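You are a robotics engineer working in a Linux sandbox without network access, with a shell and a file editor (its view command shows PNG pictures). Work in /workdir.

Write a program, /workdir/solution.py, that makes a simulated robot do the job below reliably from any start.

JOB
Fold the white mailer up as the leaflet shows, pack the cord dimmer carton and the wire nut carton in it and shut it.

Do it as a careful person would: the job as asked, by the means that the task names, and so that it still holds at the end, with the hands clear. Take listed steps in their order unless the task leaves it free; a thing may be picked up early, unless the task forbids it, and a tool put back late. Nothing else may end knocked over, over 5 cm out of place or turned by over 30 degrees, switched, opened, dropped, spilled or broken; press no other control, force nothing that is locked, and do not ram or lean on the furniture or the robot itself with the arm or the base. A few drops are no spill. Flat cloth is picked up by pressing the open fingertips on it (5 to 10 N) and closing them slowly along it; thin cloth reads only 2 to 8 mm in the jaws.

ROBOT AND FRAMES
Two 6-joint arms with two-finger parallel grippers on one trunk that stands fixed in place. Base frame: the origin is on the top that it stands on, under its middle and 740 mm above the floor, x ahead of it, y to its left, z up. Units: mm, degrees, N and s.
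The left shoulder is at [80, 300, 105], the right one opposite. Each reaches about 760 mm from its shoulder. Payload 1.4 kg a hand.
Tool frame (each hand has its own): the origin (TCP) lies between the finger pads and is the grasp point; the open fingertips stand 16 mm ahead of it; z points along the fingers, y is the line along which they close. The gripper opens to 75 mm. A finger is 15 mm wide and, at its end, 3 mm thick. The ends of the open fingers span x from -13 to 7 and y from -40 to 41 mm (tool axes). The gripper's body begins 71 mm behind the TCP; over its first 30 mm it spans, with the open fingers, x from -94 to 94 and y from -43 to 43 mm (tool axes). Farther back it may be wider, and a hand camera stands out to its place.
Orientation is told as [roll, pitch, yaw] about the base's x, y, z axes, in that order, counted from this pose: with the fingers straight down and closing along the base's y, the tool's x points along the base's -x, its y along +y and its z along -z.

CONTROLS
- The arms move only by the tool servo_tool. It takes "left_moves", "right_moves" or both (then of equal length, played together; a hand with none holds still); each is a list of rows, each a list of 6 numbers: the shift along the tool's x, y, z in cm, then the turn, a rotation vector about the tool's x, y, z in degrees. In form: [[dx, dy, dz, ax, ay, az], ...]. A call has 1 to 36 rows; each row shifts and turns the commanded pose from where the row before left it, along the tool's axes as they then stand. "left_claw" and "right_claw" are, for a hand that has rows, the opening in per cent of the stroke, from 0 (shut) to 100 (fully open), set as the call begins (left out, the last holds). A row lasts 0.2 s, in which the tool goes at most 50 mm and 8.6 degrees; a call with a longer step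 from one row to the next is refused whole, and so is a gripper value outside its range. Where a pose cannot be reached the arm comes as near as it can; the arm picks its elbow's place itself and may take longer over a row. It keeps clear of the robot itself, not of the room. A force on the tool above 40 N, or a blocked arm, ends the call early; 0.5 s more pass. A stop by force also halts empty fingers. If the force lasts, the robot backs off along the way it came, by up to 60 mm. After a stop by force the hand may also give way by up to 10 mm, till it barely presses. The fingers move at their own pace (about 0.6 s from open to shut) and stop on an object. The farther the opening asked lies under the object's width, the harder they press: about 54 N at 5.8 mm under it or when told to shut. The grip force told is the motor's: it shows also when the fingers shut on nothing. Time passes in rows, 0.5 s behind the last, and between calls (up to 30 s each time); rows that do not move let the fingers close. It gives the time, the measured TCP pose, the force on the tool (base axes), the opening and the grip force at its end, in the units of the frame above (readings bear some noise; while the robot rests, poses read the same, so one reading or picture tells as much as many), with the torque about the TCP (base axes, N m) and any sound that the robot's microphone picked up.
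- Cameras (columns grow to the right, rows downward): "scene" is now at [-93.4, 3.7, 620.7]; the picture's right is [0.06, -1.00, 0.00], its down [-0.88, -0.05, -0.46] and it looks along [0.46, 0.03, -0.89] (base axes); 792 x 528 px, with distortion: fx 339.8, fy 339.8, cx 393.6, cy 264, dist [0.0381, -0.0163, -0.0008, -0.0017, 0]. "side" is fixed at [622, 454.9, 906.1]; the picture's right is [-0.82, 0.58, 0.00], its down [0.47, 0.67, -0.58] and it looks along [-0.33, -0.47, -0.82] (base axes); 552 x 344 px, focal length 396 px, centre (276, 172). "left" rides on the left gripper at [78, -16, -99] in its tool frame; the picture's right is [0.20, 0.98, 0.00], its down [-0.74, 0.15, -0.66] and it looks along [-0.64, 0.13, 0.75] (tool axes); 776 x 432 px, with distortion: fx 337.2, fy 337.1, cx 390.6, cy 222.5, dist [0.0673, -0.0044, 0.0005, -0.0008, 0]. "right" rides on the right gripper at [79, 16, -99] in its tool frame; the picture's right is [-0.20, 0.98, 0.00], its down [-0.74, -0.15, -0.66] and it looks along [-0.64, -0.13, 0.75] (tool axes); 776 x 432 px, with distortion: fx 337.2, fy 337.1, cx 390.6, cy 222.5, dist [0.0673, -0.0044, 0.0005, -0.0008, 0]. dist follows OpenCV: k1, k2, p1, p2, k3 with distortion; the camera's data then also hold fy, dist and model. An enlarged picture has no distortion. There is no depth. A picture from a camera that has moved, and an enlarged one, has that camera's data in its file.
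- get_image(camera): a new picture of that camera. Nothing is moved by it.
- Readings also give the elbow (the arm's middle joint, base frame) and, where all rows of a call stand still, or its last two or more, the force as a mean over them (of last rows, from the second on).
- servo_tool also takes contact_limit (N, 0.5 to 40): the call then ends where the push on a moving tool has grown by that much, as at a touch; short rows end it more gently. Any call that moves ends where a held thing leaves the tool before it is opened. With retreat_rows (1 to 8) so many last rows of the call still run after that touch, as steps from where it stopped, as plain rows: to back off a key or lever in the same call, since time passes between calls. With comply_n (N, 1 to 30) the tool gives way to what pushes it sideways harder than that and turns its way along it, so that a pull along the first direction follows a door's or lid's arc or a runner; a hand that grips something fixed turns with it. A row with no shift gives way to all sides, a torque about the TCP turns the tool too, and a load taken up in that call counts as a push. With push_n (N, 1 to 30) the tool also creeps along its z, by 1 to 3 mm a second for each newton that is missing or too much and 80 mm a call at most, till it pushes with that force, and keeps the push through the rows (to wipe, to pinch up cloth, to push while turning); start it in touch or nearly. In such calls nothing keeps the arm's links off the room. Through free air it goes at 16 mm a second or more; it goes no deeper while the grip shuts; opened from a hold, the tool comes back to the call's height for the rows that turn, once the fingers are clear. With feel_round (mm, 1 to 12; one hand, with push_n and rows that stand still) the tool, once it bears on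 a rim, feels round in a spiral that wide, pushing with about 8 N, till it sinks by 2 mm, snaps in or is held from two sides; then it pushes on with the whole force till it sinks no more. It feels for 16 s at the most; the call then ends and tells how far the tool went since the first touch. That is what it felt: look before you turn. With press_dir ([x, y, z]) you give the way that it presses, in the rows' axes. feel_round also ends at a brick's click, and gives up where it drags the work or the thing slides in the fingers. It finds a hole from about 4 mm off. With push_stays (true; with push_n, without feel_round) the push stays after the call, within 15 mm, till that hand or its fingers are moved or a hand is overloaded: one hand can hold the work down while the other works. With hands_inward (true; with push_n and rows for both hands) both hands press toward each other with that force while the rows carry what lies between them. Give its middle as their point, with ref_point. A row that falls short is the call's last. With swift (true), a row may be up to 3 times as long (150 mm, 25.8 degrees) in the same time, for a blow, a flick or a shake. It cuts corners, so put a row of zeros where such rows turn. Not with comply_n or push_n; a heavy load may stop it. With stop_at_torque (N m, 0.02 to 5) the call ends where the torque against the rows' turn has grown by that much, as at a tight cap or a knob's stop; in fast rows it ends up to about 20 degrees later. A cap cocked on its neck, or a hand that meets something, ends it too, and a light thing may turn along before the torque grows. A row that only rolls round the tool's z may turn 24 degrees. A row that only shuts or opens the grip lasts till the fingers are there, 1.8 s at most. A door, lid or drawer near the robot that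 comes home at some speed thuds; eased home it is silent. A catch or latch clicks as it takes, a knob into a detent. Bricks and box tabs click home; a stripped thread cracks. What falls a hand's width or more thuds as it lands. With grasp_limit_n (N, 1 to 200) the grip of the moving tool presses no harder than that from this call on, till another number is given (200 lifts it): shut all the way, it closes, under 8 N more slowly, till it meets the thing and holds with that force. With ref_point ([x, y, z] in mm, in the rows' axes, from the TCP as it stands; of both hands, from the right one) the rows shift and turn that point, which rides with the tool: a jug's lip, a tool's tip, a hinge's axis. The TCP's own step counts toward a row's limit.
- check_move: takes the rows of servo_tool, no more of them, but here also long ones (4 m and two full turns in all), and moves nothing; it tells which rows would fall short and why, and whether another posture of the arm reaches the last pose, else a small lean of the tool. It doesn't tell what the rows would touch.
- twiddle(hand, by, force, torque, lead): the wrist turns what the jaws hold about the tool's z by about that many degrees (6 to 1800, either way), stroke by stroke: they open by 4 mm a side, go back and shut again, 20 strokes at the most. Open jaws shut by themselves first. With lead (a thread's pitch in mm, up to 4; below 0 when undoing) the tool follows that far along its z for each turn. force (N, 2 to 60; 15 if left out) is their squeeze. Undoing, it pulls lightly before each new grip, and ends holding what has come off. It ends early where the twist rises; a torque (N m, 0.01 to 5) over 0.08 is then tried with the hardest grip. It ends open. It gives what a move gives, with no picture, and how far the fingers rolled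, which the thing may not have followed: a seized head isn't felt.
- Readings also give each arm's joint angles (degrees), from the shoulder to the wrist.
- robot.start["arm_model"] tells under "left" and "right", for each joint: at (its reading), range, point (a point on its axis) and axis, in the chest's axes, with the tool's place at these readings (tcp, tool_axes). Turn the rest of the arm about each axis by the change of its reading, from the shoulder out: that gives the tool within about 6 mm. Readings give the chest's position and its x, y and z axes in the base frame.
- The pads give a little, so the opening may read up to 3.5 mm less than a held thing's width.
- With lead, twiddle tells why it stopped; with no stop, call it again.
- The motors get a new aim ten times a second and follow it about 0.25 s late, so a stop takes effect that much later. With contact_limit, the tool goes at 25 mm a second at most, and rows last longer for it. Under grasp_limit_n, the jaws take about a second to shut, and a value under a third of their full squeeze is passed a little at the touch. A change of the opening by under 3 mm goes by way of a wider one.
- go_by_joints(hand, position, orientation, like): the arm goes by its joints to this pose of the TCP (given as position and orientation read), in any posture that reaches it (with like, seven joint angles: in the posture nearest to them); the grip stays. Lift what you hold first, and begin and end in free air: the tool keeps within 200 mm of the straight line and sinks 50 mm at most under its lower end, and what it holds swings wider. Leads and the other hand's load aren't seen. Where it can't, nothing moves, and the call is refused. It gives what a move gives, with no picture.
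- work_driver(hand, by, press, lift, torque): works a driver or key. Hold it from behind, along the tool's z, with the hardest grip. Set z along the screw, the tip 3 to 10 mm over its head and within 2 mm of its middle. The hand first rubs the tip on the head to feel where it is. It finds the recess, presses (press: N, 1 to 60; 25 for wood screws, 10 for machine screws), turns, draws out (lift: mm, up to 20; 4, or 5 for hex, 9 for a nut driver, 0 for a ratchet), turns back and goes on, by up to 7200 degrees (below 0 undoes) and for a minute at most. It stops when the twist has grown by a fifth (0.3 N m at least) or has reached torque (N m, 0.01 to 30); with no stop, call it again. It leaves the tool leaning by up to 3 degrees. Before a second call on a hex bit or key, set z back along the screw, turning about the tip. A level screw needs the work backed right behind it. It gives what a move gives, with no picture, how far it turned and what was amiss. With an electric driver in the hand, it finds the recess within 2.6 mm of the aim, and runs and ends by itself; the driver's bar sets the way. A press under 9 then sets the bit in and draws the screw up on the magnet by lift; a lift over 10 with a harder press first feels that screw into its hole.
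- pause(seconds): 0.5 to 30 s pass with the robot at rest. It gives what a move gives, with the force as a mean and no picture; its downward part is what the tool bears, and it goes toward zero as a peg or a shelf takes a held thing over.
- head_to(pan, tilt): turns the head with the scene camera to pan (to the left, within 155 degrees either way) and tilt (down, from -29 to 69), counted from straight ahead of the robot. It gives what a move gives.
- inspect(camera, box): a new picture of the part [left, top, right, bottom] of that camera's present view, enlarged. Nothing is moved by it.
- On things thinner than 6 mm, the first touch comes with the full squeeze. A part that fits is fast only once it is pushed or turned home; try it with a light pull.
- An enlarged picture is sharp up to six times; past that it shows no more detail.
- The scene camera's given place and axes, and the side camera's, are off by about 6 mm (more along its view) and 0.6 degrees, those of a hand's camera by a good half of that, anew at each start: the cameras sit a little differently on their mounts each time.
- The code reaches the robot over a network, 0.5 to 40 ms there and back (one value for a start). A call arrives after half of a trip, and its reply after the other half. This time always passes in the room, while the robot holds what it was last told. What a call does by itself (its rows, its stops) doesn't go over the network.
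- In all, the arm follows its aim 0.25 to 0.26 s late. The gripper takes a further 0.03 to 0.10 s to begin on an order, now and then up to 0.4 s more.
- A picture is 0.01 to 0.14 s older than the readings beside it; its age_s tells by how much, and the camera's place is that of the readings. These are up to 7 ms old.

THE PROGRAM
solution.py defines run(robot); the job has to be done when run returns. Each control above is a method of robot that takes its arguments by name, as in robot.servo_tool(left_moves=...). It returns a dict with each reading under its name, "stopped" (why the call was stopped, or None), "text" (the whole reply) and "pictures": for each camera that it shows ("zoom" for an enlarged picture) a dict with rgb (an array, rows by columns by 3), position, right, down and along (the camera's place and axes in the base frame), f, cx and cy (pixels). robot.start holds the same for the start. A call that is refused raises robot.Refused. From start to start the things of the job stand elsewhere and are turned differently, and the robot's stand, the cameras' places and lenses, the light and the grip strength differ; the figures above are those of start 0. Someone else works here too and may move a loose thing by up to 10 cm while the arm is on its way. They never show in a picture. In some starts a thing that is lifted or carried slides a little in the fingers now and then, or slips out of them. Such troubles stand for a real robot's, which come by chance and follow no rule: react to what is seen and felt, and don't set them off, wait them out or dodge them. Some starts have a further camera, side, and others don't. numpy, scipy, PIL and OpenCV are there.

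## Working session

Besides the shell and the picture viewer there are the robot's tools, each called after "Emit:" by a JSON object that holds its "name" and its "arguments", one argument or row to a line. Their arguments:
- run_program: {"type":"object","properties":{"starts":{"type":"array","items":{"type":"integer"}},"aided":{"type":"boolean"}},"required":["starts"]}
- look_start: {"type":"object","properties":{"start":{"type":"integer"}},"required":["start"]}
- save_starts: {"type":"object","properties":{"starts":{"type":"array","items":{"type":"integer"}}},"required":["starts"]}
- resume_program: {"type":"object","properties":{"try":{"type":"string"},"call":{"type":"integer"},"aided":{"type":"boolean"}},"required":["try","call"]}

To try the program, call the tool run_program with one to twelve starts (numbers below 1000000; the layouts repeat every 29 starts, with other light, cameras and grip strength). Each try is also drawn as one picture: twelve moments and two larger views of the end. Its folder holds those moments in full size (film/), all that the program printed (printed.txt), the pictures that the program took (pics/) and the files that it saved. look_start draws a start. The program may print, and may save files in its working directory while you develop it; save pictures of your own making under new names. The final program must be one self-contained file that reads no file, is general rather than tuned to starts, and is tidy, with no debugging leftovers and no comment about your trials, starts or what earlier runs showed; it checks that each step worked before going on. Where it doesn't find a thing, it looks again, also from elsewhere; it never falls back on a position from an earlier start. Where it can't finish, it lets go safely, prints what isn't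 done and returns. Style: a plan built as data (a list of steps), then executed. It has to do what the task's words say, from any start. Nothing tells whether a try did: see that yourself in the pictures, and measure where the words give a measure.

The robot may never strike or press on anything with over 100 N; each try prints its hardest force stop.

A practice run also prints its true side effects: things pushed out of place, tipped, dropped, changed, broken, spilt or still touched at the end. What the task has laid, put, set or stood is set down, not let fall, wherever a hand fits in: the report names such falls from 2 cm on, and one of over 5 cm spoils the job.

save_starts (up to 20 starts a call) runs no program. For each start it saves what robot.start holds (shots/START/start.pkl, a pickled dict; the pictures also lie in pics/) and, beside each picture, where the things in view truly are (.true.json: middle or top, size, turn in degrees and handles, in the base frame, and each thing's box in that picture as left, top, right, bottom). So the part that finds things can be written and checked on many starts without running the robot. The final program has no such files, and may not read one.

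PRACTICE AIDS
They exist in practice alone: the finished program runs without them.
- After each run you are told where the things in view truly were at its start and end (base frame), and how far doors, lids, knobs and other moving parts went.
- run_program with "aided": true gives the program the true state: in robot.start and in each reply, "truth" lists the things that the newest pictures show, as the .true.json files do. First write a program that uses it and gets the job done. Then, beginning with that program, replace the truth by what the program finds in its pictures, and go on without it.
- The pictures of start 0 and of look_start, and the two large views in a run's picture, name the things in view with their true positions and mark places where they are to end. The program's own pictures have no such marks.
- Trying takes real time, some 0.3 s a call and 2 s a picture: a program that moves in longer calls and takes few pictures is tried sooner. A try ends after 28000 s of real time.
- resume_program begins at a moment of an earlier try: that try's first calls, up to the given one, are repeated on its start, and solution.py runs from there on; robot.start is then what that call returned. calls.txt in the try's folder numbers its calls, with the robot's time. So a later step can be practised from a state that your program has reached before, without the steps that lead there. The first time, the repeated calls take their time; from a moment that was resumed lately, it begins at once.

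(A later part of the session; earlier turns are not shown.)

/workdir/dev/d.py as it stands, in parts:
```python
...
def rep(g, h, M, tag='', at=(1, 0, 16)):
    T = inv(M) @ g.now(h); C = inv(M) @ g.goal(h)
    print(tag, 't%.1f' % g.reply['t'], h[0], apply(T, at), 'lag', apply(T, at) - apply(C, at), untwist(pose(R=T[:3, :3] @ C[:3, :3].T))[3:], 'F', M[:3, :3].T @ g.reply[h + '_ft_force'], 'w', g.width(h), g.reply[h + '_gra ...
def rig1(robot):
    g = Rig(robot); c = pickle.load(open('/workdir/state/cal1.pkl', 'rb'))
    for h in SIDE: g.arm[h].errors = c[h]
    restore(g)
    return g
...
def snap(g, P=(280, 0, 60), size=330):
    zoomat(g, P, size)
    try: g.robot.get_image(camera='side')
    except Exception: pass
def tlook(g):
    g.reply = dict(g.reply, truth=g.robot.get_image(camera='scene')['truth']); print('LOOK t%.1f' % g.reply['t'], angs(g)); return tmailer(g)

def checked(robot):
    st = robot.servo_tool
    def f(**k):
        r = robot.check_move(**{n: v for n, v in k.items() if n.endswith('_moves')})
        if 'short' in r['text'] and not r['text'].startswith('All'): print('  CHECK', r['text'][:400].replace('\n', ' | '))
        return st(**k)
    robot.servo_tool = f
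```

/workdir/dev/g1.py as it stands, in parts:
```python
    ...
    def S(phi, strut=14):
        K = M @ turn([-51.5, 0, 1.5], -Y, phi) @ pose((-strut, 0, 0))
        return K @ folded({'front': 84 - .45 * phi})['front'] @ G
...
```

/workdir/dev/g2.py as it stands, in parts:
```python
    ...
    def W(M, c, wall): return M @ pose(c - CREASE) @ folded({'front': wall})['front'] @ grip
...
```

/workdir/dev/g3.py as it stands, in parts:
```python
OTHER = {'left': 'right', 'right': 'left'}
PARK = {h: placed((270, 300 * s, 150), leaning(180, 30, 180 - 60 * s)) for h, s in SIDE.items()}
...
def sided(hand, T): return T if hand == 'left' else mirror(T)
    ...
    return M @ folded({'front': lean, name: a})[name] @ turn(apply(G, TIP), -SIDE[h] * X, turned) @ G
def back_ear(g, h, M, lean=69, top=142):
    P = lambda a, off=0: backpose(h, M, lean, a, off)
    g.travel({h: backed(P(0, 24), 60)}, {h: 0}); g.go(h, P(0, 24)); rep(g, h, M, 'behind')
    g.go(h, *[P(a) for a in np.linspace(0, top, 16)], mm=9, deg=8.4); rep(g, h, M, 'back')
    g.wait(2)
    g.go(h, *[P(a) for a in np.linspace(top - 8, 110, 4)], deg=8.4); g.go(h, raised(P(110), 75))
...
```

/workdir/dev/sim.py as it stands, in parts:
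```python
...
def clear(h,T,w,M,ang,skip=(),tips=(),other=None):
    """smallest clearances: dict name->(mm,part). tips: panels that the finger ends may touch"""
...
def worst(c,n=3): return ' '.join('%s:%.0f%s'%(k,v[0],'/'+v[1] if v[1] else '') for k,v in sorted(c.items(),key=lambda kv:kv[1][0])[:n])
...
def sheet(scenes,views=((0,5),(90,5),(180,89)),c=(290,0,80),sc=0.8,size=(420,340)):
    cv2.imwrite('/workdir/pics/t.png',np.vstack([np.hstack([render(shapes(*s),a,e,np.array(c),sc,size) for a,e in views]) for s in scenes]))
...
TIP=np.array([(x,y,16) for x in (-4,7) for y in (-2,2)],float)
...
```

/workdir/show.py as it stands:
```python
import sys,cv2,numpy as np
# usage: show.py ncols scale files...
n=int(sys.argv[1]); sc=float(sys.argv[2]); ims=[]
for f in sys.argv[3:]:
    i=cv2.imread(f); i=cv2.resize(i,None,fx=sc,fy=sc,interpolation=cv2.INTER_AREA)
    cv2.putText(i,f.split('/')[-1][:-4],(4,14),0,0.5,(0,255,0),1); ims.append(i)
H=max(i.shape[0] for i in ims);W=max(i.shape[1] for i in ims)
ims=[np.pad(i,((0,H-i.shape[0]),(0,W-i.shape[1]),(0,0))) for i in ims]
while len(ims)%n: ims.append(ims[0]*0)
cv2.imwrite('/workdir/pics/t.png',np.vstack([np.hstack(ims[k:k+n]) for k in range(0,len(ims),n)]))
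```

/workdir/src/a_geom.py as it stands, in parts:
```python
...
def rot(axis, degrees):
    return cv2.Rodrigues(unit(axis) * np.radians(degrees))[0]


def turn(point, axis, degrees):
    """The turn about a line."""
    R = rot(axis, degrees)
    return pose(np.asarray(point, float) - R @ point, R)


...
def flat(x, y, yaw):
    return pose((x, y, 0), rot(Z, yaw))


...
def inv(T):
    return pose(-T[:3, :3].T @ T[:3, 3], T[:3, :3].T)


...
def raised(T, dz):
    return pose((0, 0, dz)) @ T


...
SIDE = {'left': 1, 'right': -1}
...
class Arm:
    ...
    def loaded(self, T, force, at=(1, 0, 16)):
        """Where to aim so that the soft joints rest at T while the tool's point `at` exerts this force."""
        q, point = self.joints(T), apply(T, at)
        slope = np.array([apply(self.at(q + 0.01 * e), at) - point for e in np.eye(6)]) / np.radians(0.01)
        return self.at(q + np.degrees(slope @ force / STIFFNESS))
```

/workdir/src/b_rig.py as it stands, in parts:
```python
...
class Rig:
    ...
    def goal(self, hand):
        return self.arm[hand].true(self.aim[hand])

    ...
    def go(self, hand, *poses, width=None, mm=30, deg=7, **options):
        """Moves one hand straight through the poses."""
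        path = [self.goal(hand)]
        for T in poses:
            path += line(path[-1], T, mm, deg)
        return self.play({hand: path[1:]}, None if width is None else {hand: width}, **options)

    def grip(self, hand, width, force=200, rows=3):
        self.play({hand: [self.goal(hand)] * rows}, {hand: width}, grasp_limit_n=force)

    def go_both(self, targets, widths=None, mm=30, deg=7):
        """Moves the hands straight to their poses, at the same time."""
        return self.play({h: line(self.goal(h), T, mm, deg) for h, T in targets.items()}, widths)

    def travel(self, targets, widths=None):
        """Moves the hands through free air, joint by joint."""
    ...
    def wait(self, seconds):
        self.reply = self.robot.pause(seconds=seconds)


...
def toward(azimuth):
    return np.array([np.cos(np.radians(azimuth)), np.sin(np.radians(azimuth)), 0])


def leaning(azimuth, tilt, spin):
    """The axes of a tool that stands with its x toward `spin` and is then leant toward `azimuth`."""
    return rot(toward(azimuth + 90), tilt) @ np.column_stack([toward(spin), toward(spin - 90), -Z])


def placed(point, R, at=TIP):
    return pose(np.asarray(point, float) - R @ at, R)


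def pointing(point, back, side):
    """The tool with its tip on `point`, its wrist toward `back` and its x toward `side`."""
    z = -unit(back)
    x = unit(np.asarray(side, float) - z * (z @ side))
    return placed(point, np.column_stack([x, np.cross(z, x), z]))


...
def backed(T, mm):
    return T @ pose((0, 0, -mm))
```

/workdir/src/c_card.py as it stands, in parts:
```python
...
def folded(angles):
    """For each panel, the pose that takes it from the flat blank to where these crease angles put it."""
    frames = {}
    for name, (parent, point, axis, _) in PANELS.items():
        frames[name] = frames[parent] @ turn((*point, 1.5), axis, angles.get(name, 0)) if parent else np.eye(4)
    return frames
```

Emit:
{"name": "resume_program", "arguments": {
  "try": "042_start1",
  "call": 97,
  "aided": true
}}

```text
start 1: the program ran to its end; ended at 207 s after 79 calls; force stops 0; side effects: none; picture: runs/047_start1/film.png
truly, at the start (base frame, mm): white mailer middle [296.0, 7.0, 2.0], turned 95.0 degrees; cord dimmer carton middle [250.0, 429.0, 9.0], turned 46.0 degrees; white mailer inside top [292.0, 7.0, 3.0], turned 95.0 degrees; wire nut carton middle [250.0, -322.0, 9.0], turned -56.0 degrees; white mailer left inner wall middle [314.0, -181.0, 2.0], turned to -0.0 degrees (shut 90.0, open 0.0); white mailer left wall top middle [311.0, -147.0, 2.0], turned to -0.0 degrees (shut 90.0, open 0.0); yellow t-shirt middle [50.0, 578.0, 35.0], its own corners (two of the hem, then the upper outer ends) [[77.0, 536.0, 1.0], [40.0, 576.0, 1.0], [77.0, 691.0, 1.0], [86.0, 608.0, 1.0]], the middle of its top edge [71.0, 610.0, 58.0], 16% lying open; white mailer left front ear middle [388.0, -92.0, 2.0], turned to -0.0 degrees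 (shut 90.0, open 0.0); white mailer left outer wall middle [308.0, -112.0, 2.0], turned to -0.0 degrees (shut 90.0, open 0.0); white mailer left back ear middle [225.0, -108.0, 2.0], turned to 0.0 degrees (shut 90.0, open 0.0); white mailer right inner wall middle [278.0, 195.0, 2.0], turned to -0.0 degrees (shut 90.0, open 0.0); white mailer front wall middle [378.0, 15.0, 2.0], turned to 0.0 degrees (shut 90.0, open 0.0); white mailer left lid wing middle [142.0, -108.0, 2.0], turned to 0.0 degrees (shut 90.0, open 0.0); white mailer right wall top middle [281.0, 161.0, 2.0], turned to -0.0 degrees (shut 90.0, open 0.0); white mailer back wall middle [213.0, -1.0, 2.0], turned to -0.0 degrees (shut 90.0, open 0.0); white mailer right outer wall middle [285.0, 127.0, 2.0], turned to -0.0 degrees (shut 90.0, open 0.0)
truly, at the end (base frame, mm): white mailer middle [285.0, -3.0, 2.0], turned -89.0 degrees; cord dimmer carton middle [250.0, 429.0, 9.0], turned 46.0 degrees; white mailer inside top [289.0, -3.0, 3.0], turned -89.0 degrees; wire nut carton middle [250.0, -322.0, 9.0], turned -56.0 degrees; white mailer right inner wall middle [287.0, -192.0, 2.0], turned to -0.0 degrees (shut 90.0, open 0.0); white mailer left inner wall middle [283.0, 186.0, 2.0], turned to -0.0 degrees (shut 90.0, open 0.0); white mailer right wall top middle [286.0, -158.0, 2.0], turned to 0.6 degrees (shut 90.0, open 0.0); white mailer left wall top middle [283.0, 152.0, 2.0], turned to 0.6 degrees (shut 90.0, open 0.0); white mailer right lid wing middle [381.0, -102.0, 106.0], turned to 0.2 degrees (shut 90.0, open 0.0); white mailer left lid wing middle [379.0, 98.0, 106.0], turned to 1.2 degrees (shut 90.0, open 0.0); white mailer right outer wall middle [286.0, -123.0, 2.0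], turned to 0.1 degrees (shut 90.0, open 0.0); white mailer right front ear middle [244.0, -93.0, 37.0], turned to 76.6 degrees (shut 90.0, open 0.0); white mailer left outer wall middle [284.0, 117.0, 2.0], turned to -0.0 degrees (shut 90.0, open 0.0); white mailer left front ear middle [243.0, 87.0, 37.0], turned to 77.5 degrees (shut 90.0, open 0.0); white mailer right back ear middle [328.0, -88.0, 38.0], turned to 87.1 degrees (shut 90.0, open 0.0); white mailer left back ear middle [326.0, 84.0, 38.0], turned to 85.4 degrees (shut 90.0, open 0.0)
truly, parts that move: white mailer left inner wall turns from 90 (shut) to 0 (open) degrees: -0 at the start, -0 to -0 on the way, -0 at the end; white mailer left wall top turns from 90 (shut) to 0 (open) degrees: -0 at the start, -0 to 0.6 on the way, 0.6 at the end; white mailer left front ear turns from 90 (shut) to 0 (open) degrees: -0 at the start, -0 to 139.9 on the way, 77.5 at the end; white mailer left outer wall turns from 90 (shut) to 0 (open) degrees: -0 at the start, -0.1 to 0.3 on the way, -0 at the end; white mailer left back ear turns from 90 (shut) to 0 (open) degrees: 0 at the start, 0 to 152.9 on the way, 85.4 at the end; white mailer right inner wall turns from 90 (shut) to 0 (open) degrees: -0 at the start, -0 to -0 on the way, -0 at the end; white mailer front wall turns from 90 (shut) to 0 (open) degrees: 0 at the start, 0 to 70.3 on the way, 69.6 at the end; white mailer left lid wing turns from 90 (shut) to 0 (open) degrees: 0 at the start, 0 to 1.3 on the way, 1.2 at the end
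restored /workdir/runs/042_start1/aims.pkl 119.4
LOOK t119.4 M ([287.0, -3.0, 2.0], -90.0, 0) frwa=69.9 bawa=69.2
behind t130.0 l [ -76.3 -122.2   15.5] lag [0.1 0.8 1.3] [ 0.1  0.  -0.2] F [-0.8 -0.6  0.3] w 0.0 40.9  M ([287.0, -3.0, 2.0], -90.0, 0) bawa=69.2
back t137.1 l [-38.9 -56.5  28.3] lag [ 0.3 -2.7  0.7] [-0.3 -0.2  0.5] F [-0.2 -2.   0.5] w 0.0 40.6  M ([287.0, -3.0, 2.0], -90.0, 0) lebaea=152.8 bawa=70.8
astride t147.2 l [  62.4 -116.8   35.1] lag [-0.8  1.2  1.6] [0.  0.1 0.1] F [-0.4 -0.4  0.4] w 34.1 0.1  M ([287.0, -3.0, 2.0], -90.0, 0) lebaea=85.5 frwa=69.8
pinch t148.9 l [  53.9 -113.8   37.9] lag [2.4 1.8 0.2] [ 0.1 -0.4 -0.2] F [ 0.8 -1.3  0.7] w 1.9 57.6  M ([285.0, -3.0, 2.0], -89.0, 0) lefrea=22.8 lebaea=85.4 frwa=70.3
front t152.9 l [ 45.7 -60.9  40.8] lag [ 2.5 -1.2  0.1] [-0.3 -0.8  0.8] F [ 1.7 -1.6 -1. ] w 1.9 56.9  M ([285.0, -3.0, 2.0], -89.0, 0) lefrea=139.9 frwa=70.0 lebaea=85.4 bawa=67.5
behind t172.7 r [-78.2 121.   14. ] lag [-1.8 -2.  -0.2] [0.1 0.2 0.2] F [-0.5 -0.3 -0.4] w 0.0 41.5  M ([285.0, -3.0, 2.0], -89.0, 0) lefrea=77.6 lebaea=85.4 bawa=67.5
back t179.8 r [-39.   56.4  26.1] lag [ 0.2  2.5 -1.5] [ 0.4 -0.3 -0.3] F [0.7 0.8 0.9] w 0.0 41.5  M ([285.0, -3.0, 2.0], -89.0, 0) ribaea=155.9 lebaea=85.4 lefrea=77.5 bawa=70.7
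astride t190.0 r [ 62.3 117.6  32.7] lag [-0.9 -0.4 -0.7] [-0.1  0.1 -0. ] F [ 0.7 -0.2  1.2] w 34.1 0.1  M ([285.0, -3.0, 2.0], -89.0, 0) lefrea=77.5 lebaea=85.4 ribaea=87.1 frwa=69.9
pinch t191.7 r [ 53.3 115.2  36.5] lag [ 1.8 -0.3 -1.2] [-0.3 -0.5 -0. ] F [ 0.9 -0.2 -1. ] w 1.9 57.5  M ([285.0, -3.0, 2.0], -90.0, 0) rifrea=21.5 lefrea=77.5 lebaea=85.4 ribaea=87.1 frwa=70.2
front t195.6 r [45.1 61.4 38.7] lag [ 1.9  1.7 -2. ] [-0.1 -0.1 -1.4] F [ 0.2  0.8 -1.8] w 2.2 57.3  M ([285.0, -3.0, 2.0], -89.0, 0) rifrea=137.9 frwa=68.9 lebaea=85.4 lefrea=77.5 ribaea=87.1 bawa=67.1
LOOK t206.6 M ([285.0, -3.0, 2.0], -89.0, 0) rifrea=76.6 lefrea=77.5 ribaea=87.1 lebaea=85.4
```

```bash
cd /workdir
sed -i 's/lean=69, top=142/lean=69, top=133/' dev/g3.py
cat > dev/g4.py <<'E'
def worker(u, z, lo, lr, w, x=-15):
    return placed((x, u, z), rot(X, -lo) @ leaning(180, lr, 180), (1, -w / 2, 16))
def holder(lean):
    F = flat(0, 0, 180) @ folded({'front': lean})['front']
    return F @ pointing([51.5 + 38, -20, 1.5], toward(-32), toward(-122))
RAISE = [(194, 25, 55, 5), (183, 50, 55, 10), (167, 75, 52, 15), (150, 93, 48, 20), (131, 106, 42, 25)]
OVER = [(110, 113, 36, 28), (88, 116, 30, 30), (68, 112, 24, 32), (54, 102, 20, 34), (46, 86, 17, 35), (46, 68, 15, 35)]
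DOWN = [(44, 54, 10, 35), (42, 40, 5, 35), (41, 22, 0, 35)]
def side1(g, h, M):
    o = OTHER[h]; N = M @ flat(0, 0, 180); W = lambda k, w, **kw: N @ sided(h, worker(*k, w, **kw)); H = lambda a: N @ sided(o, holder(a))
    inward = -SIDE[h] * N[:3, 1]
    g.travel({o: backed(H(70), 65), h: W((250, 60, 55, 0), 0)}, {o: 30, h: 0}); g.go_both({o: H(70), h: W((240, 6, 55, 0), 0)}); g.grip(o, 0); rep(g, o, M, 'pinch')
    tilt = N @ turn((0, -88 * SIDE[h], 0), X * SIDE[h], 5) @ inv(N)
    g.go(o, raised(tilt @ H(76), 5)); rep(g, o, M, 'tilted')
    g.go(h, W((197, 5, 55, 0), 0), mm=10); rep(g, h, M, 'under'); snap(g)
    g.go(o, H(84), g.arm[o].loaded(H(84), -20 * Z), mm=6); rep(g, o, M, 'down')
    for k in RAISE: g.go(h, W(k, 0), mm=12); rep(g, h, M, 'raise')
    g.go(h, W(RAISE[-1], 50), width=50, mm=10)
    for k in OVER + DOWN:
        g.go(h, W(k, 50), mm=12); rep(g, h, M, k[:2], (1, -25 * SIDE[h], 16))
        if k in (OVER[2], OVER[-1], DOWN[-1]): snap(g)
    g.go(h, W((73, 20, 0, 35), 18), width=18, mm=8); rep(g, h, M, 'light'); snap(g)
    g.go(h, W((80, 20, 0, 35), 10), width=0); g.wait(1); rep(g, h, M, 'squeeze'); snap(g)
def run(robot):
    g = rig1(robot); checked(robot); side1(g, 'left', flat(285, -3, 180.7)); tlook(g)
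E
cat > dev/s15.py <<'E'
exec(open('/workdir/dev/sim.py').read()); TIP=(1,0,16); exec(open('/workdir/dev/g3.py').read()); exec(open('/workdir/dev/g4.py').read())
M=flat(285,0,180); N=M@flat(0,0,180); h='left'; o='right'
base={'front':84,'back':70,**{a+b:80 for a in ('left ','right ') for b in ('front ear','back ear')}}
H=N@sided(o,holder(84)); print('H',worst(clear(o,H,3,M,base,skip=('front',)),4))
for k,w in [((240,6,55,0),0),((197,5,55,0),0)]+[(k,0) for k in RAISE]+[(k,50) for k in OVER+DOWN]+[((80,20,0,35),10)]:
    print(k,worst(clear(h,N@worker(*k,w),w,M,base,other=(H,3),skip=('right outer','right top','right inner','right front ear','right back ear')),4))
E
python dev/s15.py
```

```text
H left front ear:33/f+1 floor:33/f-0 joints:45 left back ear:61/body
(240, 6, 55, 0) table:16/body joints:30 right wing:148/body floor:151/f-0
(197, 5, 55, 0) table:15/body joints:34 right wing:105/body floor:108/f-0
(194, 25, 55, 5) joints:33 table:34/body floor:107/f-0 right wing:110/body
(183, 50, 55, 10) joints:32 table:58/body front:100/f-0 floor:104/f-0
(167, 75, 52, 15) joints:33 front:86/f-0 table:87/body right wing:98/f-1
(150, 93, 48, 20) joints:32 front:72/f-0 right wing:94/f-0 table:106/f+1
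(131, 106, 42, 25) joints:33 front:58/f-0 right wing:95/f+0 back:103/f-0
(110, 113, 36, 28) joints:33 front:59/f-0 hand:86 right wing:96/f-0
(88, 116, 30, 30) joints:37 front:58/f+0 hand:62 right wing:93/f+0
(68, 112, 24, 32) hand:38 joints:41 front:47/f+0 floor:89/f+0
(54, 102, 20, 34) hand:20 front:39/f+0 joints:42 floor:79/f+0
(46, 86, 17, 35) hand:6 front:31/f+0 joints:42 floor:65/f+0
(46, 68, 15, 35) hand:-2 front:23/f+1 joints:40 floor:49/f+0
(44, 54, 10, 35) hand:-24 front:18/f+1 floor:39/f+0 joints:43
(42, 40, 5, 35) hand:-43 front:13/f+1 floor:29/f+0 joints:45
(41, 22, 0, 35) hand:-48 front:4/f-2 floor:16/f-0 table:45/f+1
(80, 20, 0, 35) hand:-32 front:3/f-2 floor:14/f-0 joints:43
```

```bash
cd /workdir; python - <<'E'
s=open('dev/g4.py').read()
s=s.replace("def worker(u, z, lo, lr, w, x=-15):\n    return placed((x, u, z)","def worker(u, z, lo, lr, w):\n    return placed((np.interp(z if u < 50 else 200, [40, 100], [8, -12]) if u > 0 and lo > 0 else 8, u, z)")
s=s.replace("[51.5 + 38, -20, 1.5], toward(-32), toward(-122)","[51.5 + 38, -24, 1.5], toward(-44), toward(-134)")
s=s.replace("""    for k in OVER + DOWN:
""","""    for k in OVER + DOWN:
        if k == DOWN[0]: g.go(o, H(80)); g.grip(o, 30, rows=2); g.go(o, backed(H(80), 60)); g.travel({o: PARK[o]})
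""")
open('dev/g4.py','w').write(s)
E
python dev/s15.py | sed -n '1p;11,20p'; ./mk.sh src/a_geom.py src/b_rig.py src/c_card.py dev/d.py dev/g1.py dev/g3.py dev/g4.py; tail -3 runs/047_start1/calls.txt
```

```text
H left front ear:19/f+2 floor:32/f-0 joints:34 left outer:50/cam
(68, 112, 24, 32) joints:41 front:49/f+0 hand:67 right wing:87/f+0
(54, 102, 20, 34) front:41/f+0 joints:43 hand:46 floor:79/f+0
(46, 86, 17, 35) hand:35 front:37/f+0 joints:43 floor:65/f+0
(46, 68, 15, 35) front:33/f+1 hand:40 joints:42 floor:49/f+0
(44, 54, 10, 35) hand:28 front:32/f+1 floor:39/f+0 joints:44
(42, 40, 5, 35) hand:8 floor:29/f+0 front:30/f+2 joints:47
(41, 22, 0, 35) hand:-7 floor:16/f-0 front:23/f-2 back:44/f-0
(80, 20, 0, 35) hand:13 floor:14/f-0 front:22/f-2 back:43/f-0
174 206.7 s inspect
175 206.7 s get_image
176 206.7 s get_image
```

Emit:
{"name": "resume_program", "arguments": {
  "try": "047_start1",
  "call": 176,
  "aided": true
}}

```text
start 1: the program ran to its end; ended at 242 s after 69 calls; force stops 0; side effects: pm box left side is still touched; pm box left inner is still touched; picture: runs/048_start1/film.png
truly, at the start (base frame, mm): white mailer middle [296.0, 7.0, 2.0], turned 95.0 degrees; cord dimmer carton middle [250.0, 429.0, 9.0], turned 46.0 degrees; white mailer inside top [292.0, 7.0, 3.0], turned 95.0 degrees; wire nut carton middle [250.0, -322.0, 9.0], turned -56.0 degrees; white mailer left inner wall middle [314.0, -181.0, 2.0], turned to -0.0 degrees (shut 90.0, open 0.0); white mailer left wall top middle [311.0, -147.0, 2.0], turned to -0.0 degrees (shut 90.0, open 0.0); yellow t-shirt middle [50.0, 578.0, 35.0], its own corners (two of the hem, then the upper outer ends) [[77.0, 536.0, 1.0], [40.0, 576.0, 1.0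], [77.0, 691.0, 1.0], [86.0, 608.0, 1.0]], the middle of its top edge [71.0, 610.0, 58.0], 16% lying open; white mailer left front ear middle [388.0, -92.0, 2.0], turned to -0.0 degrees (shut 90.0, open 0.0); white mailer left outer wall middle [308.0, -112.0, 2.0], turned to -0.0 degrees (shut 90.0, open 0.0); white mailer left back ear middle [225.0, -108.0, 2.0], turned to 0.0 degrees (shut 90.0, open 0.0); white mailer right inner wall middle [278.0, 195.0, 2.0], turned to -0.0 degrees (shut 90.0, open 0.0); white mailer front wall middle [378.0, 15.0, 2.0], turned to 0.0 degrees (shut 90.0, open 0.0); white mailer left lid wing middle [142.0, -108.0, 2.0], turned to 0.0 degrees (shut 90.0, open 0.0); white mailer right wall top middle [281.0, 161.0, 2.0], turned to -0.0 degrees (shut 90.0, open 0.0); white mailer back wall middle [213.0, -1.0, 2.0], turned to -0.0 degrees (shut 90.0, open 0.0); white mailer right outer wall middle [285.0, 127.0, 2.0], turned to -0.0 degrees (shut 90.0, open 0.0)
truly, at the end (base frame, mm): white mailer middle [290.0, -6.0, 2.0], turned -89.0 degrees; cord dimmer carton middle [250.0, 429.0, 9.0], turned 46.0 degrees; white mailer inside top [294.0, -6.0, 3.0], turned -89.0 degrees; wire nut carton middle [250.0, -322.0, 9.0], turned -56.0 degrees; white mailer left inner wall middle [290.0, 76.0, 37.0], turned to 121.4 degrees (shut 90.0, open 0.0); white mailer left outer wall middle [289.0, 82.0, 33.0], turned to 90.3 degrees (shut 90.0, open 0.0); white mailer left wall top middle [289.0, 79.0, 66.0], turned to 58.0 degrees (shut 90.0, open 0.0); white mailer left front ear middle [253.0, 78.0, 36.0], turned to 89.8 degrees (shut 90.0, open 0.0); white mailer left back ear middle [332.0, 79.0, 38.0], turned to 89.8 degrees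 (shut 90.0, open 0.0); white mailer front wall middle [232.0, -7.0, 32.0], turned to 77.4 degrees (shut 90.0, open 0.0); white mailer back wall middle [354.0, -6.0, 31.0], turned to 67.0 degrees (shut 90.0, open 0.0); white mailer left lid wing middle [385.0, 95.0, 105.0], turned to 1.2 degrees (shut 90.0, open 0.0); white mailer lid middle [386.0, -5.0, 106.0], turned to -0.1 degrees (shut 90.0, open 0.0); white mailer right back ear middle [334.0, -92.0, 38.0], turned to 86.8 degrees (shut 90.0, open 0.0); white mailer right front ear middle [255.0, -97.0, 36.0], turned to 76.3 degrees (shut 90.0, open 0.0); white mailer right inner wall middle [293.0, -195.0, 2.0], turned to -0.1 degrees (shut 90.0, open 0.0)
truly, parts that move: white mailer left inner wall turns from 90 (shut) to 0 (open) degrees: -0 at the start, -0 to 121.4 on the way, 121.4 at the end; white mailer left wall top turns from 90 (shut) to 0 (open) degrees: -0 at the start, -0 to 62.6 on the way, 58 at the end; white mailer left front ear turns from 90 (shut) to 0 (open) degrees: -0 at the start, -0 to 139.9 on the way, 89.8 at the end; white mailer left outer wall turns from 90 (shut) to 0 (open) degrees: -0 at the start, -0.1 to 90.5 on the way, 90.3 at the end; white mailer left back ear turns from 90 (shut) to 0 (open) degrees: 0 at the start, 0 to 152.9 on the way, 89.8 at the end; white mailer right inner wall turns from 90 (shut) to 0 (open) degrees: -0 at the start, -0.1 to -0 on the way, -0.1 at the end; white mailer front wall turns from 90 (shut) to 0 (open) degrees: 0 at the start, 0 to 84 on the way, 77.4 at the end; white mailer left lid wing turns from 90 (shut) to 0 (open) degrees: 0 at the start, 0 to 1.3 on the way, 1.2 at the end
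 -70.6 111.4] lag [-0.6 -2.6 -0.6] [-0.6 -0.   0.1] F [ 0.1 -0.8  2.2] w 49.9 0.0  M ([284.0, -3.0, 2.0], -90.0, 0) leinwa=12.0 frwa=83.8 lewato=13.9 rifrea=76.5 lefrea=90.1 leouwa=90.4 lebaea=90.1 ribaea=87.0 bawa=67.4
(54, 102) t228.4 l [ 11.3 -57.6 101.5] lag [-0.7 -3.6 -0.5] [-0.7  0.5  0.4] F [ 1.2 -2.2  1. ] w 49.9 0.1  M ([284.0, -3.0, 2.0], -90.0, 0) leinwa=13.4 frwa=83.8 lewato=31.7 rifrea=76.5 lefrea=90.3 leouwa=90.5 lebaea=90.2 ribaea=87.0 bawa=67.4
(46, 86) t229.3 l [  9.5 -47.   86. ] lag [ 2.2 -1.  -0. ] [-0.3 -0.2 -0.3] F [ 0.7 -0.4  1.3] w 49.9 0.1  M ([284.0, -3.0, 2.0], -90.0, 0) leinwa=18.8 lewato=50.6 frwa=83.8 lefrea=90.0 rifrea=76.5 leouwa=90.4 lebaea=90.3 ribaea=87.0 bawa=67.4
(46, 68) t230.2 l [  1.7 -42.1  70.1] lag [0.4 3.9 2.1] [ 0.9  0.  -0.1] F [0.5 0.3 2.9] w 50.2 0.6  M ([284.0, -4.0, 2.0], -90.0, 0) lewato=53.7 leinwa=38.6 frwa=83.8 leouwa=90.2 lefrea=89.7 rifrea=76.5 lebaea=90.7 ribaea=87.0 bawa=67.3
(44, 54) t236.5 l [ -3.8 -41.   56.7] lag [-0.5  3.   2.7] [0.9 0.1 0.2] F [ 0.6 -1.2  1.1] w 50.2 0.1  M ([288.0, -3.0, 2.0], -90.0, 0) lewato=60.7 leinwa=48.8 leouwa=90.2 lefrea=89.8 lebaea=92.1 frwa=79.4 bawa=67.3 rifrea=76.5 ribaea=87.0
(42, 40) t237.5 l [-10.8 -39.5  42.7] lag [-2.8  2.5  2.7] [0.9 0.6 0.2] F [ 0.4 -1.6  1.5] w 50.4 0.7  M ([290.0, -4.0, 2.0], -90.0, 0) leinwa=62.3 lewato=62.1 leouwa=89.9 lefrea=89.5 lebaea=91.9 frwa=79.5 bawa=67.2 ribaea=87.0 rifrea=76.4
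(41, 22) t238.6 l [-10.4 -40.   23.8] lag [-2.4  1.   1.8] [0.4 0.6 0.3] F [ 0.6 -0.4  0.8] w 50.2 0.1  M ([290.0, -3.0, 2.0], -90.0, 0) leinwa=76.8 leouwa=89.8 lewato=62.6 lefrea=89.4 lebaea=91.6 frwa=79.5 bawa=67.2 ribaea=86.9 rifrea=76.4
  TEXT stopped in row 3 (left hand): the held thing left the tool; the commanded pose is now the measured one
light t240.2 l [-10.1 -76.   22.6] lag [0. 0. 0.] [0. 0. 0.] F [ 0.7 -0.   1.5] w 21.1 2.2 stopped in row 3 (left hand): the held thing left the tool; the commanded pose is now the measured one M ([290.0, -7.0, 2.0], -90.0, 0) leinwa=104.9 leouwa=89.3 lewato=60.6 lefrea=89.3 lebaea=89.3 frwa=76.9 bawa=67.2 ribaea=86.8 rifrea=76.3
squeeze t242.4 l [ -9.9 -82.3  21.8] lag [-1.9  2.7  1.8] [0.5 0.5 0.1] F [0.6 1.5 4.6] w 8.4 31.2  M ([290.0, -6.0, 2.0], -89.0, 0) leinwa=121.4 leouwa=90.3 lewato=58.0 lefrea=89.8 lebaea=89.8 frwa=77.4 bawa=67.0 ribaea=86.8 rifrea=76.3
LOOK t242.4 M ([290.0, -6.0, 2.0], -89.0, 0) leinwa=121.4 leouwa=90.3 lewato=58.0 lefrea=89.8 lebaea=89.8 frwa=77.4 bawa=67.0 ribaea=86.8 rifrea=76.3
```

```bash
cd /workdir; R=runs/048_start1; head -14 $R/printed.txt | cut -c1-260; python show.py 3 0.75 $(ls $R/pics/*zoom.png) 
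```

```text
restored /workdir/runs/047_start1/aims.pkl 206.6
pinch t212.5 r [64.  25.  36.2] lag [-0.5  1.  -1. ] [ 0.  -0.   0.3] F [-0.1 -0.3  0.4] w 2.4 57.4  M ([285.0, -3.0, 2.0], -89.0, 0) frwa=69.8 rifrea=76.6 ribaea=87.1 lefrea=77.5 bawa=67.1 lebaea=85.4
tilted t213.5 r [60.2 28.7 47.7] lag [-0.5  1.1 -1.1] [0.3 0.4 0.1] F [ 0.   0.8 -0.8] w 2.4 57.1  M ([285.0, -3.0, 11.0], -89.0, 5) frwa=72.7 rifrea=76.5 riouwa=4.4 ribaea=87.1 lefrea=77.5 bawa=67.1 lebaea=85.3
under t215.0 l [  10.9 -197.3    4.4] lag [-1.1 -0.3 -0.6] [-0.3  0.2  0.1] F [-0.5 -2.2 -0.6] w 0.0 43.6  M ([285.0, -3.0, 11.0], -89.0, 5) frwa=72.6 rifrea=76.5 riouwa=4.3 ribaea=87.0 lefrea=77.5 bawa=67.2 lebaea=85.3
down t218.0 r [59.6 29.4 32. ] lag [-21.9 -39.8  25.9] [-9.7  5.4  2. ] F [-0.7 -2.8 17. ] w 2.4 58.1  M ([285.0, -3.0, 2.0], -90.0, 0) leinwa=4.6 frwa=84.0 lewato=5.1 rifrea=76.5 leouwa=8.2 ribaea=87.0 lefrea=77.5 bawa=67.4 lebaea=85.3
raise t218.9 l [  10.6 -194.2   22.2] lag [-1.4 -0.2 -2.8] [-0.5  0.5 -0.3] F [-1.2 -0.9 -0.9] w 0.0 44.1  M ([285.0, -3.0, 2.0], -90.0, 0) leinwa=7.1 frwa=84.0 lewato=7.8 rifrea=76.5 leouwa=12.5 ribaea=87.0 lefrea=77.5 bawa=67.4 lebaea=85.3
raise t220.1 l [  11.1 -183.6   47.2] lag [-0.9 -0.6 -2.8] [-0.6  0.2 -0.2] F [-2.1 -2.3 -0.4] w 0.0 43.7  M ([285.0, -3.0, 2.0], -90.0, 0) leinwa=9.2 frwa=83.9 lewato=10.1 rifrea=76.5 leouwa=21.5 lefrea=77.5 ribaea=87.0 lebaea=85.3 bawa=67.4
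raise t221.2 l [  11.3 -168.    72.4] lag [-0.7 -1.  -2.6] [-0.2  0.4  0.2] F [-1.5 -2.4 -1.4] w 0.0 43.8  M ([284.0, -3.0, 2.0], -90.0, 0) leinwa=7.0 frwa=83.9 lewato=8.0 rifrea=76.5 leouwa=37.8 lefrea=77.5 ribaea=87.0 lebaea=85.3 bawa=67.4
raise t222.3 l [  11.7 -149.9   90.7] lag [-0.3  0.1 -2.3] [-0.4 -0.1  0.1] F [-0.3 -0.9  0. ] w 0.0 43.8  M ([284.0, -3.0, 2.0], -90.0, 0) leinwa=6.7 frwa=83.8 lewato=7.6 rifrea=76.5 leouwa=51.4 lefrea=81.4 ribaea=87.0 lebaea=85.3 bawa=67.4
raise t223.4 l [  12.2 -132.8  104. ] lag [ 0.2 -1.8 -2. ] [-0.4 -0.1  0.2] F [-1.  -0.3 -1.8] w 0.0 43.5  M ([284.0, -3.0, 2.0], -90.0, 0) leinwa=6.4 frwa=83.8 rifrea=76.5 lewato=7.2 leouwa=62.6 lefrea=84.1 ribaea=87.0 lebaea=85.3 bawa=67.4
(110, 113) t225.6 l [  11.7 -112.2  112.5] lag [-0.3 -2.2 -0.5] [-0.4  0.2 -0.1] F [-1.3 -0.9  0.6] w 49.9 0.2  M ([284.0, -3.0, 2.0], -90.0, 0) frwa=83.8 leinwa=5.0 lewato=5.5 rifrea=76.5 leouwa=75.5 lefrea=86.7 lebaea=85.3 ribaea=87.0 bawa=67.4
(88, 116) t226.5 l [ 11.7 -89.2 115.4] lag [-0.3 -1.2 -0.6] [-0.1  0.1  0.1] F [ 0.8 -0.7  0.4] w 49.9 0.1  M ([284.0, -3.0, 2.0], -90.0, 0) leinwa=4.9 frwa=83.8 lewato=5.5 rifrea=76.5 lefrea=89.0 leouwa=87.6 lebaea=88.4 ribaea=87.0 bawa=67.4
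(68, 112) t227.4 l [ 11.4 -70.6 111.4] lag [-0.6 -2.6 -0.6] [-0.6 -0.   0.1] F [ 0.1 -0.8  2.2] w 49.9 0.0  M ([284.0, -3.0, 2.0], -90.0, 0) leinwa=12.0 frwa=83.8 lewato=13.9 rifrea=76.5 lefrea=90.1 leouwa=90.4 lebaea=90.1 ribaea=87.0 bawa=67.4
(54, 102) t228.4 l [ 11.3 -57.6 101.5] lag [-0.7 -3.6 -0.5] [-0.7  0.5  0.4] F [ 1.2 -2.2  1. ] w 49.9 0.1  M ([284.0, -3.0, 2.0], -90.0, 0) leinwa=13.4 frwa=83.8 lewato=31.7 rifrea=76.5 lefrea=90.3 leouwa=90.5 lebaea=90.2 ribaea=87.0 bawa=67.4
```

View /workdir/pics/t.png

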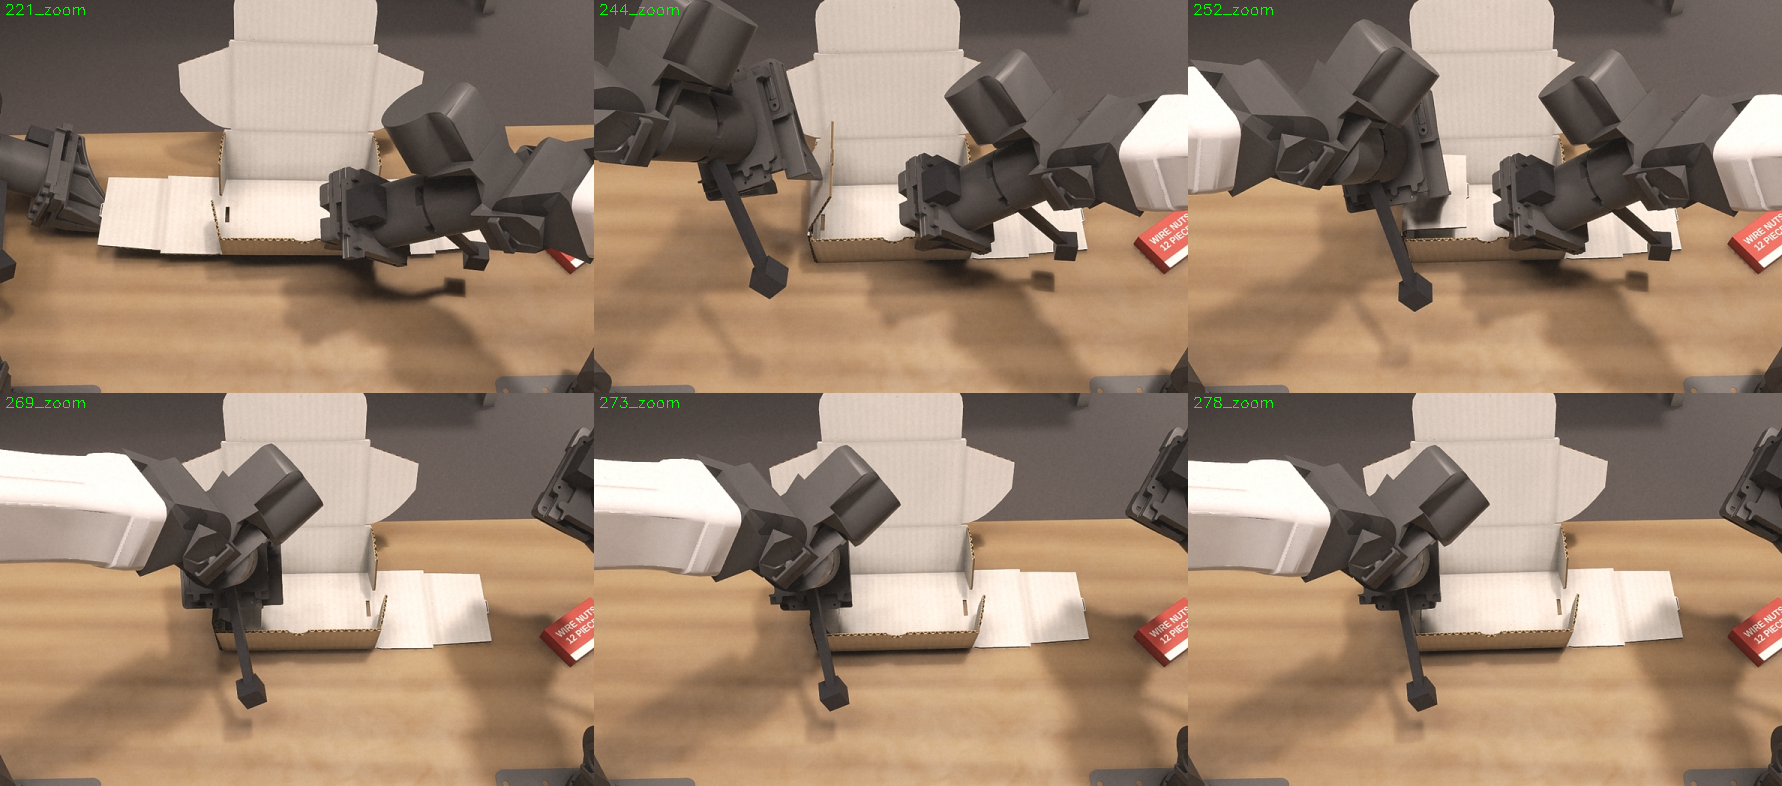

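```bash
cd /workdir
cat > dev/s15.py <<'E'
exec(open('/workdir/dev/sim.py').read()); TIP=(1,0,16); exec(open('/workdir/dev/g3.py').read()); exec(open('/workdir/dev/g4.py').read())
M=flat(287,0,180); N=M@flat(0,0,180); h='left'; o='right'
base={'front':90,'back':90,**{a+b:80 for a in ('left ','right ') for b in ('front ear','back ear')}}
sk=('right outer','right top','right inner','right front ear','right back ear')
for k,w in [(OVER[-1],50),(DOWN[-1],50),((80,20,0,35),10),((80,20,0,28),10)]:
  W=N@worker(*k,w); print(k,worst(clear(h,W,w,M,base,skip=sk),4))
  for t,lr in ((0,5),(10,5),(20,5),(30,5)):
    H=N@sided(o,placed((0,94,52),rot(Y,-lr)@leaning(90,t,90)))
    print('   ',t,worst(clear(o,H,27,M,base,other=(W,w),skip=('left front ear','left back ear')),4))
W=N@worker(80,20,0,35,10); H=N@sided(o,placed((0,94,52),rot(Y,-5)@leaning(90,15,90)))
sheet([(M,{**base,'right outer':90,'right top':90,'right inner':90},{h:(W,10),o:(H,27)})],c=(270,0,150),sc=0.7,size=(560,420))
E
python dev/s15.py
```

```text
(46, 68, 15, 35) flap:14/f-2 lid:21/f-2 right wing:23/f-2 front:28/f+1
    0 flap:-16/arm hand:-0 lid:14/body left wing:14/body
    10 flap:-7/arm left wing:14/body lid:14/body hand:24
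    20 flap:0/arm left wing:13/body lid:15/body front:30/f+0
    30 left wing:13/body flap:15/arm lid:16/body front:30/f+0
(41, 22, 0, 35) right wing:5/f+2 lid:5/f-2 floor:16/f-0 front:17/f+2
    0 hand:-50 flap:-16/arm lid:14/body left wing:14/body
    10 hand:-22 flap:-7/arm left wing:14/body lid:14/body
    20 flap:0/arm hand:9 left wing:13/body lid:15/body
    30 left wing:13/body flap:15/arm lid:16/body hand:29
(80, 20, 0, 35) lid:5/f-2 right wing:5/f+2 floor:14/f-0 front:16/f-2
    0 hand:-38 flap:-16/arm lid:14/body left wing:14/body
    10 hand:-9 flap:-7/arm left wing:14/body lid:14/body
    20 flap:0/arm left wing:13/body lid:15/body hand:24
    30 left wing:13/body flap:15/arm lid:16/body front:30/f+0
(80, 20, 0, 28) right wing:-1/f+2 lid:-1/body flap:4/arm floor:14/f-0
    0 hand:-57 flap:-16/arm lid:14/body left wing:14/body
    10 hand:-22 flap:-7/arm left wing:14/body lid:14/body
    20 flap:0/arm left wing:13/body lid:15/body hand:15
    30 left wing:13/body flap:15/arm lid:16/body front:30/f+0
```

View /workdir/pics/t.png

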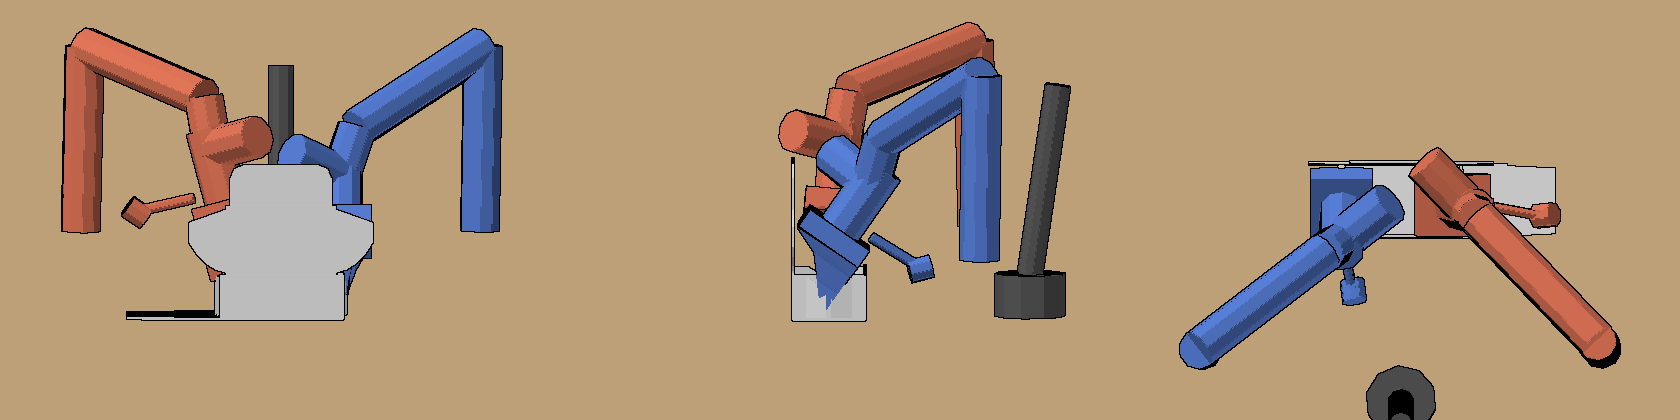

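```bash
cd /workdir; cat > dev/g4.py <<'E'
def worker(u, z, lo, lr, x, w):
    return placed((x, u, z), rot(X, -lo) @ leaning(180, lr, 180), (1, -w / 2, 16))
def holder(lean):
    F = flat(0, 0, 180) @ folded({'front': lean})['front']
    return F @ pointing([51.5 + 38, -24, 1.5], toward(-44), toward(-134))
EDGE = (-13.3, 0, 5.6)
def stay(z): return placed((0, 93, z), leaning(90, 44, 270), EDGE)
RAISE = [(194, 25, 55, 5, -12), (183, 50, 55, 10, -12), (167, 75, 52, 15, -12), (150, 93, 48, 20, -12), (131, 106, 42, 25, -12), (110, 113, 36, 28, -12), (88, 116, 30, 30, -12), (68, 112, 24, 32, -12)]
AGAIN = [(160, 98, 32, 30, -8), (125, 104, 30, 30, -8), (95, 108, 28, 32, -8), (72, 107, 24, 34, -8)]
OVER = [(54, 102, 20, 35, -8), (46, 86, 17, 37, -4), (46, 68, 15, 38, 0)]
DOWN = [(44, 54, 10, 40, 4), (42, 40, 5, 41, 8), (41, 22, 0, 41, 9)]
def crease_side(g, h, M, lean):
    o = OTHER[h]; N = M @ flat(0, 0, 180); W = lambda k, w=0: N @ sided(h, worker(*k, w)); H = lambda a: N @ sided(o, holder(a))
    g.travel({o: backed(H(lean), 65), h: W((250, 60, 55, 0, -12))}, {o: 30, h: 0}); g.go_both({o: H(lean), h: W((240, 6, 55, 0, -12))}); g.grip(o, 0)
    tilt = N @ turn((0, -88 * SIDE[h], 0), X * SIDE[h], 5) @ inv(N)
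    g.go(o, raised(tilt @ H(max(lean, 76)), 5))
    g.go(h, W((197, 5, 55, 0, -12)), mm=10)
    g.go(o, H(max(lean, 84)), g.arm[o].loaded(H(max(lean, 84)), -20 * Z), mm=10)
    g.go(h, *[W(k) for k in RAISE + OVER], mm=12); rep(g, h, M, 'over')
    g.go(h, *[W(k) for k in OVER[::-1] + AGAIN[::-1]], mm=20)
    g.go(o, H(lean)); g.grip(o, 30, rows=2); g.go(o, backed(H(lean), 60))
def latch(g, h, M):
    o = OTHER[h]; N = M @ flat(0, 0, 180); W = lambda k, w=50: N @ sided(h, worker(*k, w)); S = lambda z: N @ sided(o, stay(z))
    g.travel({o: S(110), h: W(AGAIN[0])}, {o: 68, h: 50}); g.go(o, S(66)); g.go(o, g.arm[o].loaded(S(63.4), -12 * Z, EDGE), mm=5); rep(g, o, M, 'touch', EDGE)
    for w, z in ((54, 61), (42, 58), (30, 55), (18, 52)):
        g.go(o, g.arm[o].loaded(S(z), -15 * Z, EDGE), width=w); rep(g, o, M, w, EDGE)
    snap(g)
    g.go(h, *[W(k) for k in AGAIN + OVER], mm=12); rep(g, h, M, 'over'); snap(g)
    g.go(h, *[W(k) for k in DOWN], mm=12); rep(g, h, M, 'down')
    g.go(h, W((59, 20, 0, 41, 9), 32), width=32, mm=8); rep(g, h, M, 'light')
    g.go(h, W((80, 20, 0, 41, 9), 10), width=0); g.wait(1); rep(g, h, M, 'squeeze'); snap(g); print(g.reply['text'][:200])
    g.grip(h, 30); g.go(h, backed(g.goal(h), 70)); g.go(o, S(52), S(110))
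def run(robot):
    g = rig1(robot); checked(robot); crease_side(g, 'left', flat(285, -3, 180.7), 70); M = tlook(g); latch(g, 'left', M); tlook(g)
E
cat > dev/s15.py <<'E'
exec(open('/workdir/dev/sim.py').read()); TIP=(1,0,16); exec(open('/workdir/dev/g3.py').read()); exec(open('/workdir/dev/g4.py').read())
M=flat(287,0,180); N=M@flat(0,0,180); h='left'; o='right'
base={'front':90,'back':90,**{a+b:80 for a in ('left ','right ') for b in ('front ear','back ear')}}
sk=('right outer','right top','right inner','right front ear','right back ear')
H=N@sided(o,stay(52)); print(worst(clear(o,H,18,M,base,skip=('left front ear','left back ear')),4),'|',worst(clear(o,N@sided(o,stay(63)),68,M,base,skip=('left front ear','left back ear')),4),'|',worst(clear(o,N@sided(o,stay(110)),68,M,base),4))
for k,w in [(k,50) for k in AGAIN+OVER+DOWN]+[((80,20,0,41,9),10)]:
  W=N@worker(*k,w); print(k,worst(clear(h,W,w,M,base,skip=sk,other=(H,18)),4))
E
python dev/s15.py;  ./mk.sh src/a_geom.py src/b_rig.py src/c_card.py dev/d.py dev/g1.py dev/g3.py dev/g4.py
```

```text
joints:6 left wing:7/body flap:28/cam lid:29/cam | left wing:-1/f+2 joints:6 lid:12/f+0 front:13/f-0 | left wing:1/f+1 joints:6 lid:12/f+0 flap:24/f+1
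(160, 98, 32, 30, -8) joints:31 right wing:61/f-0 front:79/f-0 table:89/f+1
(125, 104, 30, 30, -8) joints:34 right wing:46/f-1 front:52/f-0 back:68/f-0
(95, 108, 28, 32, -8) joints:36 right wing:46/f-1 lid:51/f-2 front:55/f-0
(72, 107, 24, 34, -8) flap:35/f-2 joints:39 lid:45/f-2 front:45/f+0
(54, 102, 20, 35, -8) flap:22/f-2 front:39/f+0 joints:43 lid:45/f-2
(46, 86, 17, 37, -4) flap:21/f-2 front:33/f+0 lid:36/f-2 right wing:38/f-2
(46, 68, 15, 38, 0) flap:19/f-2 lid:26/f-2 front:27/f+1 right wing:28/f-2
(44, 54, 10, 40, 4) flap:19/f-2 lid:21/f-2 front:23/f+1 right wing:23/f-2
(42, 40, 5, 41, 8) lid:17/f-2 flap:17/f-2 right wing:18/f+2 front:19/f+2
(41, 22, 0, 41, 9) front:11/f+2 floor:15/f-0 right wing:16/f+2 lid:16/f-2
(80, 20, 0, 41, 9) front:9/f-2 floor:13/f-0 right wing:16/f+2 lid:16/f-2
```

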